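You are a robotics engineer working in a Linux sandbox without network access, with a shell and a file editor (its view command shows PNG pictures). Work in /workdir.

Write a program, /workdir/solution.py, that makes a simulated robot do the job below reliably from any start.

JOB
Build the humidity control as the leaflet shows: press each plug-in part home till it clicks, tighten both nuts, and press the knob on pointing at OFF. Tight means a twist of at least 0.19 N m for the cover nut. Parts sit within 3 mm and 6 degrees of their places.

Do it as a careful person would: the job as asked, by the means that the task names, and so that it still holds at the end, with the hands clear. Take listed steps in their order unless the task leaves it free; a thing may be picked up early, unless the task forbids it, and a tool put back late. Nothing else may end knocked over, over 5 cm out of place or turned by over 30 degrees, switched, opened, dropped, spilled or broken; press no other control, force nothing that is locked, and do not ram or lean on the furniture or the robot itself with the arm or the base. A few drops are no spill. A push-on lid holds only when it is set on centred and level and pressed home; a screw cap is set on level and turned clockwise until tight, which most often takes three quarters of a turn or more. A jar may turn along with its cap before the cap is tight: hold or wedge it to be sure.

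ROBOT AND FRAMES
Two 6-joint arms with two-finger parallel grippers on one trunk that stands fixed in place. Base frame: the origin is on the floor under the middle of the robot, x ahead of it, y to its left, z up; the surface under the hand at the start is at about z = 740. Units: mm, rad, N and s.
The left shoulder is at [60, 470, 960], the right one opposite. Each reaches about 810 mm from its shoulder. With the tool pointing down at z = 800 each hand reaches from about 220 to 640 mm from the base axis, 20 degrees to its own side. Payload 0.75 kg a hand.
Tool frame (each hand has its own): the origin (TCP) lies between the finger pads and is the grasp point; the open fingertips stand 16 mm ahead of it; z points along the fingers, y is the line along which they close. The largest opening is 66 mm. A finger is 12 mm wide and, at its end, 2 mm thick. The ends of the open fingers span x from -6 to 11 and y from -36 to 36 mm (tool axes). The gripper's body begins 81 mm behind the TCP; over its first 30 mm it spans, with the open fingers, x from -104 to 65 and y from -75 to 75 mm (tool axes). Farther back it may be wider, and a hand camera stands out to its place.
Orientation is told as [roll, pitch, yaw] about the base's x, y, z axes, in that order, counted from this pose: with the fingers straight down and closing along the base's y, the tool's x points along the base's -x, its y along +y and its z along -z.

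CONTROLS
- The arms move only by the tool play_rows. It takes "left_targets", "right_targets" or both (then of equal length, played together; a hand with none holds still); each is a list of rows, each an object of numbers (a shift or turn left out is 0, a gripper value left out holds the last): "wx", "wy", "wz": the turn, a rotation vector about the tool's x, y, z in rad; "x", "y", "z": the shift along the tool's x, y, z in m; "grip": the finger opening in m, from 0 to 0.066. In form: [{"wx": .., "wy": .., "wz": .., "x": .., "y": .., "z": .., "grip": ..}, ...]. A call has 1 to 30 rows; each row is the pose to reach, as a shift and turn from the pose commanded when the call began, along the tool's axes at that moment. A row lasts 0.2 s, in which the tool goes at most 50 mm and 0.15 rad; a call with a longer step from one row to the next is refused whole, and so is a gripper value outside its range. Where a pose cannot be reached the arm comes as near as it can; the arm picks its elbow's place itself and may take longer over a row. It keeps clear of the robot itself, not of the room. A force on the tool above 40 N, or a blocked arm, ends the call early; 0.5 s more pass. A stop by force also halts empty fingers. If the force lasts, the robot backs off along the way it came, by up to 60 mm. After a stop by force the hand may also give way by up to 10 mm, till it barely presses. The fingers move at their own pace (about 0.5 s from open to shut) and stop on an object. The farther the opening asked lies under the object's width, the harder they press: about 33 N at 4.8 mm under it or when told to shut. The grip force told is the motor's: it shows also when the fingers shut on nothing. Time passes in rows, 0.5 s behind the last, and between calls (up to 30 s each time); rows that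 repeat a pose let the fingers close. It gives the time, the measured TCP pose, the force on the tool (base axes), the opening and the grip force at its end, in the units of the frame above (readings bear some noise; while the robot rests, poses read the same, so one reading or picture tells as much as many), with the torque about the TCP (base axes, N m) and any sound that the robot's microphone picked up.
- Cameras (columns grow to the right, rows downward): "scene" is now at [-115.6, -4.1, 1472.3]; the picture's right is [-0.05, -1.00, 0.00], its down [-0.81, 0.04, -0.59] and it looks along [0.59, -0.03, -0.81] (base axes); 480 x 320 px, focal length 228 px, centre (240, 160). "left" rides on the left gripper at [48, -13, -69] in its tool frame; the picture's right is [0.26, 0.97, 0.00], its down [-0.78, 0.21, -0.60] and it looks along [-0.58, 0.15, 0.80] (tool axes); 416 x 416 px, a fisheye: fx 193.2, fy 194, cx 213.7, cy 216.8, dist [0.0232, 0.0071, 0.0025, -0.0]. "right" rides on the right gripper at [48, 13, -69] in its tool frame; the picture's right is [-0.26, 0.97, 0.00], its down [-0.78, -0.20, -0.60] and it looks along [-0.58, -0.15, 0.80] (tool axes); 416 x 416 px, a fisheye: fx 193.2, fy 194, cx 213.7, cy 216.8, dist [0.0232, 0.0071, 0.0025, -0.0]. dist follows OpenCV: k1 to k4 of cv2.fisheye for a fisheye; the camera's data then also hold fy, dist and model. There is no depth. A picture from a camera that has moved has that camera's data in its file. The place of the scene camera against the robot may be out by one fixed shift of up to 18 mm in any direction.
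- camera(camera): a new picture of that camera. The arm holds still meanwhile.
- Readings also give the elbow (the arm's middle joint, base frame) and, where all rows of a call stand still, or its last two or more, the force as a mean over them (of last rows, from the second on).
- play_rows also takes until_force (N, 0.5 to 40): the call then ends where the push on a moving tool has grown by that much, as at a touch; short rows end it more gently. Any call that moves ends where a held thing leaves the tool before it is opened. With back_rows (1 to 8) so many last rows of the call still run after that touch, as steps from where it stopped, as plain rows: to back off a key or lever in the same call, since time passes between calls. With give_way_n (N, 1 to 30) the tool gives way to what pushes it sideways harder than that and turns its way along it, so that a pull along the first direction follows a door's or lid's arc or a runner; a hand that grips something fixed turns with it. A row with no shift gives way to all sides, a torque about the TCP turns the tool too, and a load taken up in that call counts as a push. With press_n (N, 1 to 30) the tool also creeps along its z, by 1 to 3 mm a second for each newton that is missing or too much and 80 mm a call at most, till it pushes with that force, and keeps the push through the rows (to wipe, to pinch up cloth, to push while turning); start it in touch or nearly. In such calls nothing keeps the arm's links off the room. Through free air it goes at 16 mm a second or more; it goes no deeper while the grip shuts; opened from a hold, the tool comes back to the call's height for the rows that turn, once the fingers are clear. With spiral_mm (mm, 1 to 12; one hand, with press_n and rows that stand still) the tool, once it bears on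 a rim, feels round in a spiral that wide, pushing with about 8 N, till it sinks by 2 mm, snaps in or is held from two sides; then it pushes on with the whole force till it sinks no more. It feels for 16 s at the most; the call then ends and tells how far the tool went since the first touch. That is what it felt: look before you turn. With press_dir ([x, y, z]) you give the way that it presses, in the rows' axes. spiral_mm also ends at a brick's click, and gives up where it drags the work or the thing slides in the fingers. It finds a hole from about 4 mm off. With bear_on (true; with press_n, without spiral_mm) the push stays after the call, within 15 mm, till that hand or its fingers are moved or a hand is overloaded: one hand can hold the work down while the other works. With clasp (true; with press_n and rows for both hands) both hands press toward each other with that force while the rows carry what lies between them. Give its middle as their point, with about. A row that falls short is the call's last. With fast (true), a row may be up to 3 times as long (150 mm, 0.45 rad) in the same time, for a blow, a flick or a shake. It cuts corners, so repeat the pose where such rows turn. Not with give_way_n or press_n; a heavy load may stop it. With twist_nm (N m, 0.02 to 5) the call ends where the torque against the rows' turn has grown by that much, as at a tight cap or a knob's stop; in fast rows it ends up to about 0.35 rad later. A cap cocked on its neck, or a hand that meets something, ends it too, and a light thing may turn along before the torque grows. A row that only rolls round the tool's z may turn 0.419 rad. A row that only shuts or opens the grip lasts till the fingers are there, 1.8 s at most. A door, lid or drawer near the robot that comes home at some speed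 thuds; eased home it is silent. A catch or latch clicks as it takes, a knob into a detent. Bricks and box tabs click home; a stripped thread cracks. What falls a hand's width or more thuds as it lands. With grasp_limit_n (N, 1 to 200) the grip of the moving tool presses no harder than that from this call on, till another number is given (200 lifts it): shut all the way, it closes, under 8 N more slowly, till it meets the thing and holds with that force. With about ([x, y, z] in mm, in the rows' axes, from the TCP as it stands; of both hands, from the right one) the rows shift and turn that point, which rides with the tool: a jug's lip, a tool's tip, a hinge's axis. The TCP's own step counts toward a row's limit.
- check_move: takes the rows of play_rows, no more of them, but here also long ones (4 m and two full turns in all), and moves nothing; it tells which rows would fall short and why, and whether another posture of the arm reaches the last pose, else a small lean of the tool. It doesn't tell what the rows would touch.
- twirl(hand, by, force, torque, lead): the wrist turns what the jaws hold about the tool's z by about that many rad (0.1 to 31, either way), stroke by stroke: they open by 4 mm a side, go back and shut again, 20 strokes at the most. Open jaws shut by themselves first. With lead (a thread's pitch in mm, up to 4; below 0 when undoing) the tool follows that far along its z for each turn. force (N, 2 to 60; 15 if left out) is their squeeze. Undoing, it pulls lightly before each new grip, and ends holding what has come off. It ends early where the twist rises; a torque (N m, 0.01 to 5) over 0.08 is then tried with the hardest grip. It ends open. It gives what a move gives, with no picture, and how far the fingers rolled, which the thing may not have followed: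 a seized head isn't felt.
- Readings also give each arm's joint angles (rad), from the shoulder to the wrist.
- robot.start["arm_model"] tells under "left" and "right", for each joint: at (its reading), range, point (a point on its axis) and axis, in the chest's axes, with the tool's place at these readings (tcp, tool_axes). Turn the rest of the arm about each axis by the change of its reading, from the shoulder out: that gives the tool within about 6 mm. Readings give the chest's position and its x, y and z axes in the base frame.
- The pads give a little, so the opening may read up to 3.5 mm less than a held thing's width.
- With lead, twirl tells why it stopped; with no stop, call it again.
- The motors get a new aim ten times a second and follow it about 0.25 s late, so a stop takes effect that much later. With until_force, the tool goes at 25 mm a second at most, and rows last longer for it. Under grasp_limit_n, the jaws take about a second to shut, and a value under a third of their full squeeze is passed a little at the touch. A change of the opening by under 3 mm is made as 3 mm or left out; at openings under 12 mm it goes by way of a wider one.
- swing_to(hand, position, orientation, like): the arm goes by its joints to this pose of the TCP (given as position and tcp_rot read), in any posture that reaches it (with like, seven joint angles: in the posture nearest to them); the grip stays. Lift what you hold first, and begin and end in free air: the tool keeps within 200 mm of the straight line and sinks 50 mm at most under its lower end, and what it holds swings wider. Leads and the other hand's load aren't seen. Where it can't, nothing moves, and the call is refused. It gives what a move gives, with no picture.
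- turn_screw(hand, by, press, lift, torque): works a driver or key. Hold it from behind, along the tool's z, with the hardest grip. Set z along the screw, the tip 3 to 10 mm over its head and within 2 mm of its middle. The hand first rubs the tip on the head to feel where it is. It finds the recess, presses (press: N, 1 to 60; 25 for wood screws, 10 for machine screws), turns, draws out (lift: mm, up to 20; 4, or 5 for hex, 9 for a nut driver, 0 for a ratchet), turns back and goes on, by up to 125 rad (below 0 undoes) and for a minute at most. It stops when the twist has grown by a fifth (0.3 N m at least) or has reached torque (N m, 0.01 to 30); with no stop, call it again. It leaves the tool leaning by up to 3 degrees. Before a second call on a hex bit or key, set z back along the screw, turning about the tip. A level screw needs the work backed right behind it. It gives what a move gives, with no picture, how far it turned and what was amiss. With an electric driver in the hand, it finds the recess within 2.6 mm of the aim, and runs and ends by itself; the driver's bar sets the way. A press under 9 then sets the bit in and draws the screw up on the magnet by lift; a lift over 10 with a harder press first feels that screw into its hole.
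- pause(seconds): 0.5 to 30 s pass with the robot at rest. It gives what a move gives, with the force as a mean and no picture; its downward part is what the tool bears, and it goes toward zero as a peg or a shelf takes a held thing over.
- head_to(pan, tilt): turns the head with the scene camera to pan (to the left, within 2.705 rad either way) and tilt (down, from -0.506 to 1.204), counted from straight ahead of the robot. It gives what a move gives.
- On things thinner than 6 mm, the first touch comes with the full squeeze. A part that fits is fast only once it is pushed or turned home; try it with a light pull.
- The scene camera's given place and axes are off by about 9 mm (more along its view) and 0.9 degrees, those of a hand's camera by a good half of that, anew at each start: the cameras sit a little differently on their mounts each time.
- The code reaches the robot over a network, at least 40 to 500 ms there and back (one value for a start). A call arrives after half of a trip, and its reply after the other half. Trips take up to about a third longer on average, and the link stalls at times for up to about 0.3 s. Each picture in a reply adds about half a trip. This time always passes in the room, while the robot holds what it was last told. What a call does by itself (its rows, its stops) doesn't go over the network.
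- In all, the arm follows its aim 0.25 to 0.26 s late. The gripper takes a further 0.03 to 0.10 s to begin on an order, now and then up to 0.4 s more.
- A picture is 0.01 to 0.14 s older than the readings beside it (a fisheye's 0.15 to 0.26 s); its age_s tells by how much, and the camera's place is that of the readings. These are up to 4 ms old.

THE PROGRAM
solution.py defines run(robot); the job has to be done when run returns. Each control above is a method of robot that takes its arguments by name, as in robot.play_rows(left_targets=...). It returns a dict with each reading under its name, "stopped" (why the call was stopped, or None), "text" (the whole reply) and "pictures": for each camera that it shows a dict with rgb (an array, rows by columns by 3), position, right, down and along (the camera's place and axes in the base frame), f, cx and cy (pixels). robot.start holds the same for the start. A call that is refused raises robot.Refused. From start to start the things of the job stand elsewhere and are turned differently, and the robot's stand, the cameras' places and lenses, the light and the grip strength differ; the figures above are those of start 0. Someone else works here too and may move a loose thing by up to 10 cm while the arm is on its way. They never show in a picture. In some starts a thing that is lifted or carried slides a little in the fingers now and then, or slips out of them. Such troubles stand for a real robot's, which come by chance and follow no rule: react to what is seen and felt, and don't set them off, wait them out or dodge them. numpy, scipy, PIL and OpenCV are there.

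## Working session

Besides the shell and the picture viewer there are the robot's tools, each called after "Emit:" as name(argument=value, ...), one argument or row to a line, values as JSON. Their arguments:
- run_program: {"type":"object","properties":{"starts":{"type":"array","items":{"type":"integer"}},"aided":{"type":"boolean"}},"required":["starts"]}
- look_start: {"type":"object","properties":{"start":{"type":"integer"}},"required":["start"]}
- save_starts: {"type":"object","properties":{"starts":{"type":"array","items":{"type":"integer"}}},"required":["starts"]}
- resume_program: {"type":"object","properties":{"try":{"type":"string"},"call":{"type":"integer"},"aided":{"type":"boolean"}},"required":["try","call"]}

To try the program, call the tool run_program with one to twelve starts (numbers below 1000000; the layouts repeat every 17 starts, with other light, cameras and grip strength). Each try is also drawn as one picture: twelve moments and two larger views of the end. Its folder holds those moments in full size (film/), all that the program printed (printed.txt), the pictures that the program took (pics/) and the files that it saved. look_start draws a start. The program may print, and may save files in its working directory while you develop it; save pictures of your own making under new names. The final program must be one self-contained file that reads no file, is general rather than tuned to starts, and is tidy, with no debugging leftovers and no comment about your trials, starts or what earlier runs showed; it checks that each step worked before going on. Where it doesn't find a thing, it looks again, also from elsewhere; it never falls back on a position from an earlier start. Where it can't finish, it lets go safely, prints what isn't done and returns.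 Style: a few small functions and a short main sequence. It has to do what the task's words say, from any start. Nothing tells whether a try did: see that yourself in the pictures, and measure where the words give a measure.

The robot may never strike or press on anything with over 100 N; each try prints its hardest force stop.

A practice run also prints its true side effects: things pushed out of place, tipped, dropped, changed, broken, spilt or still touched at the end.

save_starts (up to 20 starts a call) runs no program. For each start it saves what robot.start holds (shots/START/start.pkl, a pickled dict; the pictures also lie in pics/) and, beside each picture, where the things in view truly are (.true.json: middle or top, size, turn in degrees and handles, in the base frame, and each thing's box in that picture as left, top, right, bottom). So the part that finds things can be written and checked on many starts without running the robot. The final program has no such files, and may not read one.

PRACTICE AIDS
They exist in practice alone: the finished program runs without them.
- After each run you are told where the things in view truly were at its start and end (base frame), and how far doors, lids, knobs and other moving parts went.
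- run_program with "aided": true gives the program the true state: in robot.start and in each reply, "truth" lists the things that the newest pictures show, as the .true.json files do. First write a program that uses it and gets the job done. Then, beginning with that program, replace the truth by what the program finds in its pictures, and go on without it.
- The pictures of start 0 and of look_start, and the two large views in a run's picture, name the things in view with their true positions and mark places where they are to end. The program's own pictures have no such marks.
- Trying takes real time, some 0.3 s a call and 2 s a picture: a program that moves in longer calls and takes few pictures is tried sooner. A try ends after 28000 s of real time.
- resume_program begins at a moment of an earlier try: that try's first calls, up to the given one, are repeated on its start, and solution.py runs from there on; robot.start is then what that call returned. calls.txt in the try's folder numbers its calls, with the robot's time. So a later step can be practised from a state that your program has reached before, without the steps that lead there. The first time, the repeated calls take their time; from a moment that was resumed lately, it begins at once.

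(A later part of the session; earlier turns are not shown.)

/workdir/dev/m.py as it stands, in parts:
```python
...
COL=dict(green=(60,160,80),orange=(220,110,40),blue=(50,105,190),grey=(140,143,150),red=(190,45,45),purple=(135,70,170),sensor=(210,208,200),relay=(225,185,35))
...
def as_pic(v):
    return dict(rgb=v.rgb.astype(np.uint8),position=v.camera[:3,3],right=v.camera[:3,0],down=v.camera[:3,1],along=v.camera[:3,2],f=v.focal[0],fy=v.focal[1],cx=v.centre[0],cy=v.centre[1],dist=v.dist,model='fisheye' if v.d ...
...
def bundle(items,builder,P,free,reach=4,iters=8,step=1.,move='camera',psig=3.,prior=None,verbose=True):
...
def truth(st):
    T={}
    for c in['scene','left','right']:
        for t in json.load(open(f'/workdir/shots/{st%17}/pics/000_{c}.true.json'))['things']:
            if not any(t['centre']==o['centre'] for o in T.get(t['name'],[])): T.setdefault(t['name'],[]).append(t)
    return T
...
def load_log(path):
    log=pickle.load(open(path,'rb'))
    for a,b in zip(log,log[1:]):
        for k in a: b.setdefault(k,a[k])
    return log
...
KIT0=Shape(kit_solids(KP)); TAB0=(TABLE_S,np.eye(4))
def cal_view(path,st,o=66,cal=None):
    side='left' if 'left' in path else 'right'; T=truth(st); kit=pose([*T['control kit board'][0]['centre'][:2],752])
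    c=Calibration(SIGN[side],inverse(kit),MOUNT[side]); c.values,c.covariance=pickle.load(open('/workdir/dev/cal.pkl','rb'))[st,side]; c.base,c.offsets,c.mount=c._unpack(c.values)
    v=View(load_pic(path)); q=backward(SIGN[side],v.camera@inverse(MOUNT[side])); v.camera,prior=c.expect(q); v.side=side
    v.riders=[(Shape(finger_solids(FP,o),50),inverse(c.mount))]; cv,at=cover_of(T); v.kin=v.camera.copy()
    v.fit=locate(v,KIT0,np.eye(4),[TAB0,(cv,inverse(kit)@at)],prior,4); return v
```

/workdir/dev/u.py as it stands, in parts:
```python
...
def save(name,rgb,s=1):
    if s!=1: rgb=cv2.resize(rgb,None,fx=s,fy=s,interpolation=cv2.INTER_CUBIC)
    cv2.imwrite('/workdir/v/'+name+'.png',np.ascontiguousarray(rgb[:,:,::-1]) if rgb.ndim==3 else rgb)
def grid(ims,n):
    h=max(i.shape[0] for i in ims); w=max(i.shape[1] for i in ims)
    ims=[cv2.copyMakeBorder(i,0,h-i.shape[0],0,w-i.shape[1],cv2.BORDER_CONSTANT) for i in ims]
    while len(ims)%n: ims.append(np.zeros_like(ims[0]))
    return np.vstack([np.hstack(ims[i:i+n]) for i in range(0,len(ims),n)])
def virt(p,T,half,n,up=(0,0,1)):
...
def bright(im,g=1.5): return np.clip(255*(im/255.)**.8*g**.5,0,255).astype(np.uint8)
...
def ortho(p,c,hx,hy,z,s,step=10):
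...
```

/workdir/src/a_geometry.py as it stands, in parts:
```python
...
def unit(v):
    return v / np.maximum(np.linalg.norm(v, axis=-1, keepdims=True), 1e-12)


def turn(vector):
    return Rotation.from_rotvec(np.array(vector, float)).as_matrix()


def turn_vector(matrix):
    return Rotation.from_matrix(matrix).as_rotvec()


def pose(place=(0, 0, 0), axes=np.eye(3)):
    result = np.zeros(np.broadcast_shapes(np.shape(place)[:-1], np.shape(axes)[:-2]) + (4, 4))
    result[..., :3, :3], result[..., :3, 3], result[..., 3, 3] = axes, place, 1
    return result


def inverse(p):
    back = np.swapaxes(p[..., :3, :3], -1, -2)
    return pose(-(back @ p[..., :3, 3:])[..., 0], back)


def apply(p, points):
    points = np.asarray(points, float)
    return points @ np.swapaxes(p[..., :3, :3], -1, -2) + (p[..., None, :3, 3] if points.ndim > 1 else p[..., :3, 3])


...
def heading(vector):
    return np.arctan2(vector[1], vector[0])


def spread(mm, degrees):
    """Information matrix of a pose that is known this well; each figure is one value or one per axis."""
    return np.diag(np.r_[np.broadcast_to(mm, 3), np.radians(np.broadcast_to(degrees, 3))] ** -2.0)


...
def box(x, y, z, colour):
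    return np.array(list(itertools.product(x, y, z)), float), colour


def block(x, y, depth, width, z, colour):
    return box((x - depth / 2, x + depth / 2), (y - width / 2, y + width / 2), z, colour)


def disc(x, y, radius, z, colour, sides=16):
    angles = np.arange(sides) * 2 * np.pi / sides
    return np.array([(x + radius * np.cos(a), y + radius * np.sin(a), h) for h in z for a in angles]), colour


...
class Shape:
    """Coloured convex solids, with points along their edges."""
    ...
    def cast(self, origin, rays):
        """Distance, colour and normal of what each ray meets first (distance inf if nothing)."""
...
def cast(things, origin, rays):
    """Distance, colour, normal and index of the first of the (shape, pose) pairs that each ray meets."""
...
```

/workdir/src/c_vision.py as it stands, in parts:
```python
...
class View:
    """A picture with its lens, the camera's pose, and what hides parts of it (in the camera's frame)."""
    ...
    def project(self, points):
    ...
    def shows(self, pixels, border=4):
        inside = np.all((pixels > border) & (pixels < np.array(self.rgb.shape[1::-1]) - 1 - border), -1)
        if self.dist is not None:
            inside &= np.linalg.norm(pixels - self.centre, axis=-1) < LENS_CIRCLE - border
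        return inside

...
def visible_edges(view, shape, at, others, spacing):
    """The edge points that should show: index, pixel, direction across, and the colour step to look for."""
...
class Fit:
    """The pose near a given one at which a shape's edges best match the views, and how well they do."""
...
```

View /workdir/v/a.png

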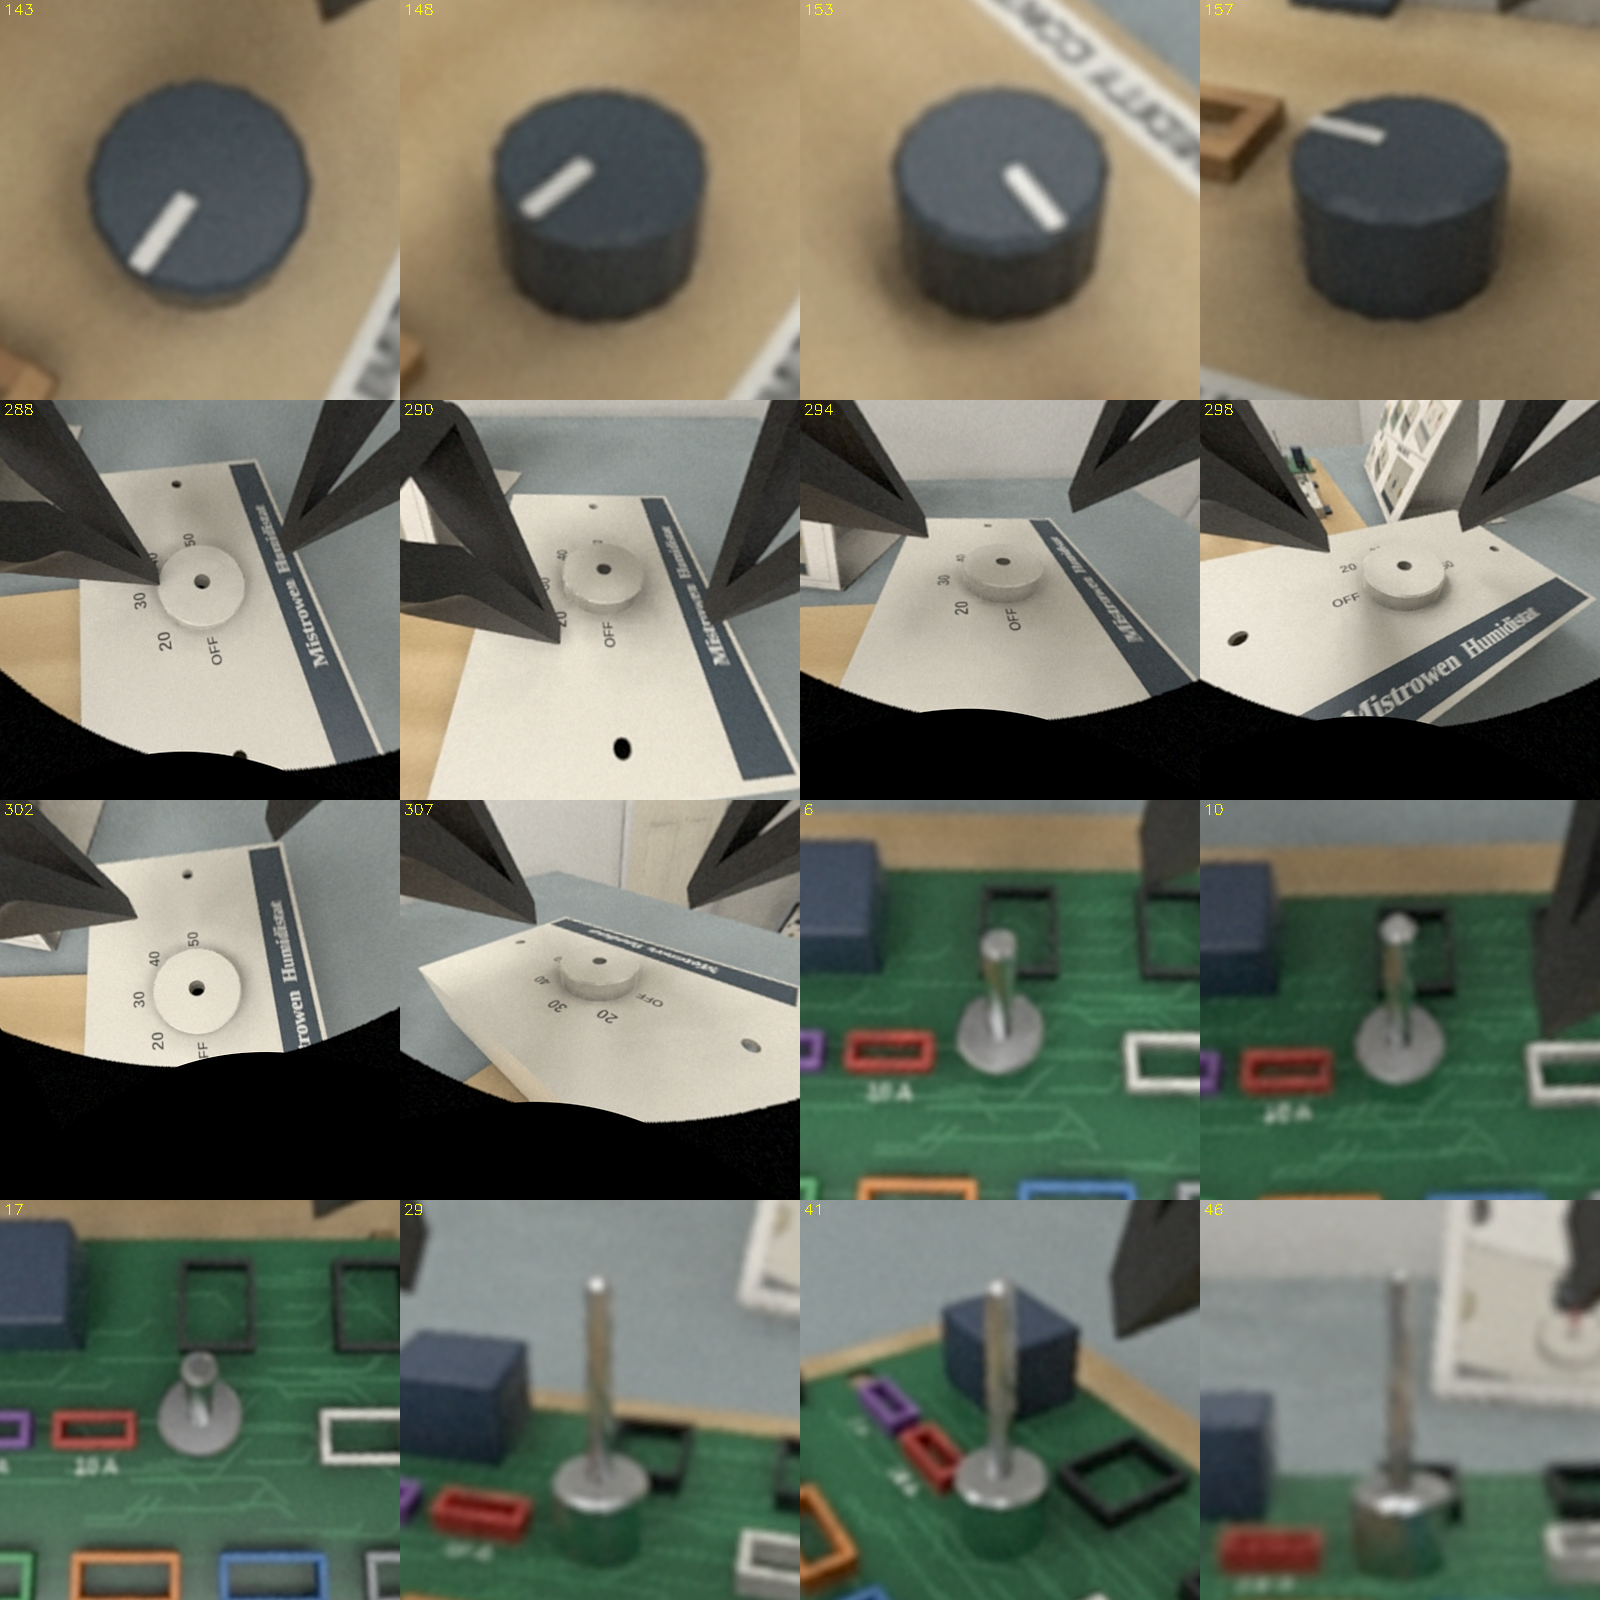

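```bash
cd /workdir/dev; cat >> m.py <<'E'
QP=dict(plug=dict(d=13,w=28,h=26,fh=6,fd=9,fw=24,c=1.5,cz=1.5,hz=13,hs=4,hy=8),fuse=dict(d=9,w=22,h=24,fh=6,fd=5,fw=18,c=1.,cz=1.5),sensor=dict(d=14,w=26,h=32,fh=6,fd=10,fw=22,c=1.5,cz=1.5,sz=19,sw=1.2,sy=4),relay=dict(d=28,w=22,h=35,fh=6,fd=24,fw=18,c=1.5,cz=1.5),
 nut=dict(r=12.3,h=13,ch=3,cr=7.5,hr=3),knob=dict(r=16,h=20,p0=2,p1=15,pw=2.5),cover=dict(d=138,w=208,h=53,br=21,bh=10,hr=3.5,sr=3.5,sy=86,x0=-65,x1=-48,sw=200))
def part_solids(kind,p,col):
    if kind=='nut': return [disc(0,0,p['r'],(p['ch'],p['h']),col,24),disc(0,0,p['cr'],(0,p['ch']),col),disc(0,0,p['hr'],(-.05,p['h']+.05),BLACK,12)]
    if kind=='knob': return [disc(0,0,p['r'],(0,p['h']),col,24),box((-p['pw']/2,p['pw']/2),(p['p0'],p['p1']),(p['h'],p['h']+.1),WHITE)]
    if kind=='cover':
        h=p['h']; return [block(0,0,p['d'],p['w'],(0,h),WHITE),disc(0,0,p['br'],(h,h+p['bh']),WHITE,24),disc(0,0,p['hr'],(h,h+p['bh']+.05),BLACK,12),box((p['x0'],p['x1']),(-p['sw']/2,p['sw']/2),(h,h+.05),NAVY)]+[disc(0,s*p['sy'],p['sr'],(h,h+.05),BLACK,12) for s in(-1,1)]
    fc=dict(relay=BLACK,fuse=STEEL).get(kind,col)
    foot=np.vstack([block(0,0,p['fd'],p['fw'],(p['cz'],p['fh']),fc)[0],block(0,0,p['fd']-2*p['c'],p['fw']-2*p['c'],(0,p['cz']),fc)[0]])
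    S=[block(0,0,p['d'],p['w'],(p['fh'],p['h']),col),(foot,fc)]
    if kind=='plug': S+=[block(-p['d']/2,k*p['hy'],.1,p['hs'],(p['hz']-p['hs']/2,p['hz']+p['hs']/2),(70,70,70)) for k in(-1,0,1)]
    if kind=='sensor': S+=[block(0,k*p['sy'],p['d']+.1,p['sw'],(p['sz'],p['h']+.05),(70,70,70)) for k in(-2,-1,0,1,2)]
    return S
def crop(v,c,half,n=200):
    w=View(u.virt(as_pic(v),c,half,n)); return w
def overlay(v,things,c,half,n=260):
    w=crop(v,c,half,n); im=np.ascontiguousarray(bright(w.rgb.clip(0,255),1.1))
    for s,at in things:
        i,px,ac,st,ew=visible_edges(v,s,at,[],1.2)
        for p in w.project(apply(at,s.points[i])): cv2.circle(im,tuple(np.round(p*8).astype(int)),5,(255,0,255),-1,cv2.LINE_AA,3)
    return im
E
cat > t20.py <<'E'
from m import *
np.set_printoptions(precision=2,suppress=True,linewidth=160)
V=pickle.load(open('V5.pkl','rb')); K0=np.array([470,40,752])
oth=[(KIT0,np.eye(4)),TAB0]
sets=[('relay','relay',[51,56,61,66],(330,274,763),74),('relay','relay',[71,76,81,86],(403,250,763),20),('fuse','purple',[91,96,101,105],(375,185,764),-90),('fuse','red',[110,115,120,124],(416,403,756.5),2),('sensor','sensor',[129,134,139],(392,-7,759),-146),
('plug','green',[183,187,192,196],(320,-180,758.5),-120),('plug','orange',[200,205,209,214],(340,-30,758.5),19),('plug','blue',[218,222,227,231],(409,-249,758.5),-117),('plug','grey',[236,240,244,249],(404,-98,758.5),60),('nut','nut',[253,257,262,266],(424,-318,758.5),8),('nut','nut',[270,275,279,283],(276,-300,746.5),165),('knob','knob',[143,148,153,157],(358,70,762),-96)]
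COL.update(nut=(200,160,60),knob=(65,75,85))
items={}
for kind,c,ns,T,yaw in sets:
    s=Shape(part_solids(kind,QP[kind],COL[c])); mid=(s.corners.min(0)+s.corners.max(0))/2; vs=[V[n] for n in ns]; best=[]
    rests={'relay':[X*np.pi/2],'nut':[X*0,X*np.pi],'knob':[X*0]}.get(kind,[Y*np.pi/2,Y*0])
    for r in rests:
        for a in range(0,360,90 if kind not in('knob',) else 20):
            R=turn(Z*np.radians(yaw+a))@turn(r); at=pose(np.array(T)-K0-R@mid,R)
            f=Fit(vs,s,at,oth,spread(1,[1,1,4]),4,pivot=np.array(T)-K0); best.append((f.score*f.count**.3,f.score,a,f.pose))
    best.sort(key=lambda b:-b[0]); print(c,[(round(b[1],2),b[2]) for b in best[:3]],'yaw z,x,y',[np.degrees(heading(best[0][3][:3,k])).round() for k in(2,0,1)],yaw)
    items.setdefault(kind,[]); items[kind]+=[[v,best[0][3],oth,c,(c,yaw)] for v in vs]
ims=[]
for kind,its in items.items():
    P=bundle(its,lambda p,k:part_solids(kind,p,COL[k]),QP[kind],list(QP[kind]),2.5,8,move='object',prior=spread(1,1),step=.5)
    for it in its[:8 if kind!='plug' else 16:2]:
        s=Shape(part_solids(kind,P,COL[it[3]]),.5); ims.append(overlay(it[0],[(s,it[1])],apply(it[1],[0,0,P['h']/2]),24,200))
save('a',grid(ims,8))
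E
time python t20.py
```

```text
relay [(np.float64(0.69), 180), (np.float64(0.32), 0), (np.float64(0.27), 270)] yaw z,x,y [np.float64(150.0), np.float64(-120.0), np.float64(168.0)] 74
relay [(np.float64(0.64), 270), (np.float64(0.3), 180), (np.float64(0.3), 90)] yaw z,x,y [np.float64(-158.0), np.float64(-68.0), np.float64(119.0)] 20
purple [(np.float64(0.6), 90), (np.float64(0.58), 270), (np.float64(0.21), 90)] yaw z,x,y [np.float64(-165.0), np.float64(-2.0), np.float64(88.0)] -90
red [(np.float64(0.7), 270), (np.float64(0.36), 180), (np.float64(0.33), 0)] yaw z,x,y [np.float64(-88.0), np.float64(146.0), np.float64(2.0)] 2
sensor [(np.float64(0.67), 270), (np.float64(0.31), 0), (np.float64(0.29), 90)] yaw z,x,y [np.float64(124.0), np.float64(26.0), np.float64(-146.0)] -146
green [(np.float64(0.75), 270), (np.float64(0.48), 90), (np.float64(0.39), 0)] yaw z,x,y [np.float64(149.0), np.float64(-42.0), np.float64(-121.0)] -120
orange [(np.float64(0.76), 270), (np.float64(0.44), 90), (np.float64(0.42), 180)] yaw z,x,y [np.float64(-71.0), np.float64(96.0), np.float64(19.0)] 19
blue [(np.float64(0.74), 270), (np.float64(0.49), 90), (np.float64(0.41), 0)] yaw z,x,y [np.float64(152.0), np.float64(-34.0), np.float64(-118.0)] -117
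grey [(np.float64(0.74), 270), (np.float64(0.44), 90), (np.float64(0.43), 180)] yaw z,x,y [np.float64(-31.0), np.float64(-164.0), np.float64(59.0)] 60
nut [(np.float64(0.71), 180), (np.float64(0.7), 90), (np.float64(0.7), 0)] yaw z,x,y [np.float64(129.0), np.float64(-173.0), np.float64(-83.0)] 8
nut [(np.float64(0.79), 270), (np.float64(0.78), 180), (np.float64(0.78), 90)] yaw z,x,y [np.float64(-43.0), np.float64(75.0), np.float64(-15.0)] 165
knob [(np.float64(0.65), 80), (np.float64(0.65), 100), (np.float64(0.56), 60)] yaw z,x,y [np.float64(-105.0), np.float64(-9.0), np.float64(81.0)] -96
score 0.744 d=27.71 w=21.86 h=34.05 fh=5.48 fd=23.97? fw=18.73? c=0.05 cz=0.63?
score 0.78 d=8.38 w=21.10 h=23.77 fh=6.16 fd=5.08? fw=18.19? c=0.95? cz=2.89?
score 0.728 d=13.90 w=25.86 h=31.98? fh=6.38? fd=10.63? fw=22.30? c=1.64? cz=0.70? sz=17.78? sw=1.68 sy=4.02
score 0.816 d=12.45 w=27.61 h=26.01 fh=6.34 fd=8.05 fw=24.05 c=0.93 cz=0.86 hz=12.57 hs=4.49 hy=8.01
score 0.765 r=12.30 h=11.95? ch=3.17? cr=7.25 hr=3.23
score 0.763 r=15.40 h=19.44? p0=3.16? p1=15.27? pw=2.82
real	0m5.458s
user	0m5.734s
sys	0m0.203s
```

View /workdir/v/a.png

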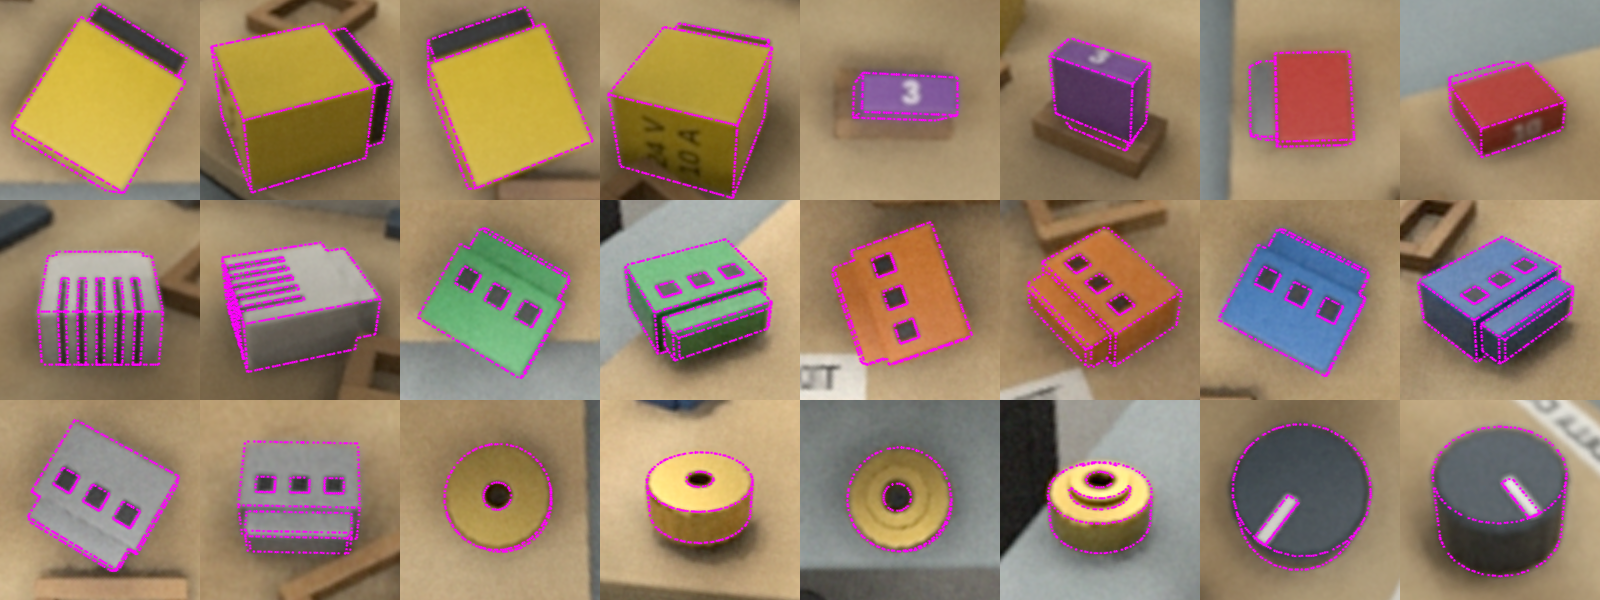

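```bash
cd /workdir/dev; cat >> m.py <<'E'
QP['plug'].update(d=12.6,w=27.6,h=25.9,fh=6.2,fd=8.6,fw=24,c=1,cz=1,hz=12.5,hs=4.5,hy=8); QP['fuse'].update(d=8.5,w=21.4,h=23.8,fh=6.2,fd=5,fw=18,c=1,cz=1)
QP['sensor'].update(d=13.8,w=25.8,h=31.9,fh=6.2,fd=10,fw=22,c=1,cz=1,sz=18,sw=1.6); QP['relay'].update(d=27.7,w=21.8,h=34.8,fh=6.2,c=.8,cz=.8); QP['nut'].update(r=12.3,h=12.6,ch=3,cr=7.25,hr=3.2); QP['knob'].update(r=15.5,h=19.8,p0=3,p1=15.2,pw=2.8)
COL.update(nut=(200,160,60),knob=(65,75,85))
def log_views(st):
    import glob
    T=truth(st); out=[]; L=[l for l in load_log(f'/workdir/runs/007_start{st}/log.pkl') if l['kind']=='pic']
    F=sorted(glob.glob(f'/workdir/runs/007_start{st}/pics/*t.png'),key=lambda f:int(f.split('/')[-1].split('_')[0]))[2:]
    assert len(F)==len(L)
    return [cal_view(f,st,l[l['side']+'_opening']) for f,l in zip(F,L)]
E
cat > t21.py <<'E'
from m import *
np.set_printoptions(precision=2,suppress=True,linewidth=160)
W={st:log_views(st) for st in[0,4,7,15]}; pickle.dump(W,open('W7.pkl','wb'))
V=pickle.load(open('V5.pkl','rb')); oth=[(KIT0,np.eye(4)),TAB0]; items=[]; s=Shape(part_solids('cover',QP['cover'],0))
for st in[0,4,7]:
    T=truth(st); K0=np.array([*T['control kit board'][0]['centre'][:2],752]); t=T['control cover'][0]; c=np.array(t['centre'])-K0
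    vs=sorted(W[st],key=lambda v:np.linalg.norm(v.camera[:3,3]-c))[:10]+([V[n] for n in(288,290,294,298,302,307)] if st==0 else [])
    R=turn(Z*np.radians(t['yaw']+90)); at=pose(c-R@[0,0,31.5],R)
    f=Fit(vs,s,at,oth,spread(3,3),16,pivot=c); print(st,f.score,f.pose[:3,3],np.degrees(turn_vector(f.pose[:3,:3])))
    items+=[[v,f.pose,oth,0,st] for v in vs]
P=bundle(items,lambda p,k:part_solids('cover',p,0),QP['cover'],list(QP['cover']),5,10,move='object',prior=spread(1,1))
s=Shape(part_solids('cover',P,0)); ims=[]
for it in items[10:16:2]:
    w=as_pic(it[0]); v=View(w); v.camera=inverse(it[1])@v.camera; ims.append(u.ortho(as_pic(v),(0,0),75,110,P['h'],2.4,10))
for it in items[::9][:3]: ims.append(overlay(it[0],[(s,it[1])],apply(it[1],[0,0,30]),130,360))
row=[]
for st in[4,7,15]:
    T=truth(st); K0=np.array([*T['control kit board'][0]['centre'][:2],752])
    for n in['green','orange','blue','grey']:
        c=np.array(T[n+' terminal plug'][0]['centre'])-K0
        vs=[v for v in W[st] if v.shows(v.project(c[None]),30)[0] and v.cast([],v.project(c[None]))[3][0]<0]
        v=min(vs,key=lambda v:np.linalg.norm(v.camera[:3,3]-c)/unit(v.camera[:3,3]-c)[2]); row.append(bright(crop(v,c,25,132).rgb.clip(0,255),1))
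save('a',np.vstack([grid(ims,3),grid(row,12)]))
E
time python t21.py
```

```text
0 0.5185971151649786 [ 127.16 -328.4    -4.03] [ 5.19 -0.33 95.47]
4 0.6263101403622097 [  69.84 -255.12   -1.2 ] [-0.14 -0.47 -0.04]
7 0.6027518960473239 [ 100.43 -280.16   -1.53] [ -0.41   0.05 175.99]
score 0.84 d=138.09 w=207.94 h=53.49? br=24.31 bh=11.35 hr=4.16 sr=3.57 sy=85.91 x0=-65.79 x1=-44.03 sw=199.70
real	0m32.051s
user	0m57.121s
sys	0m3.369s
```

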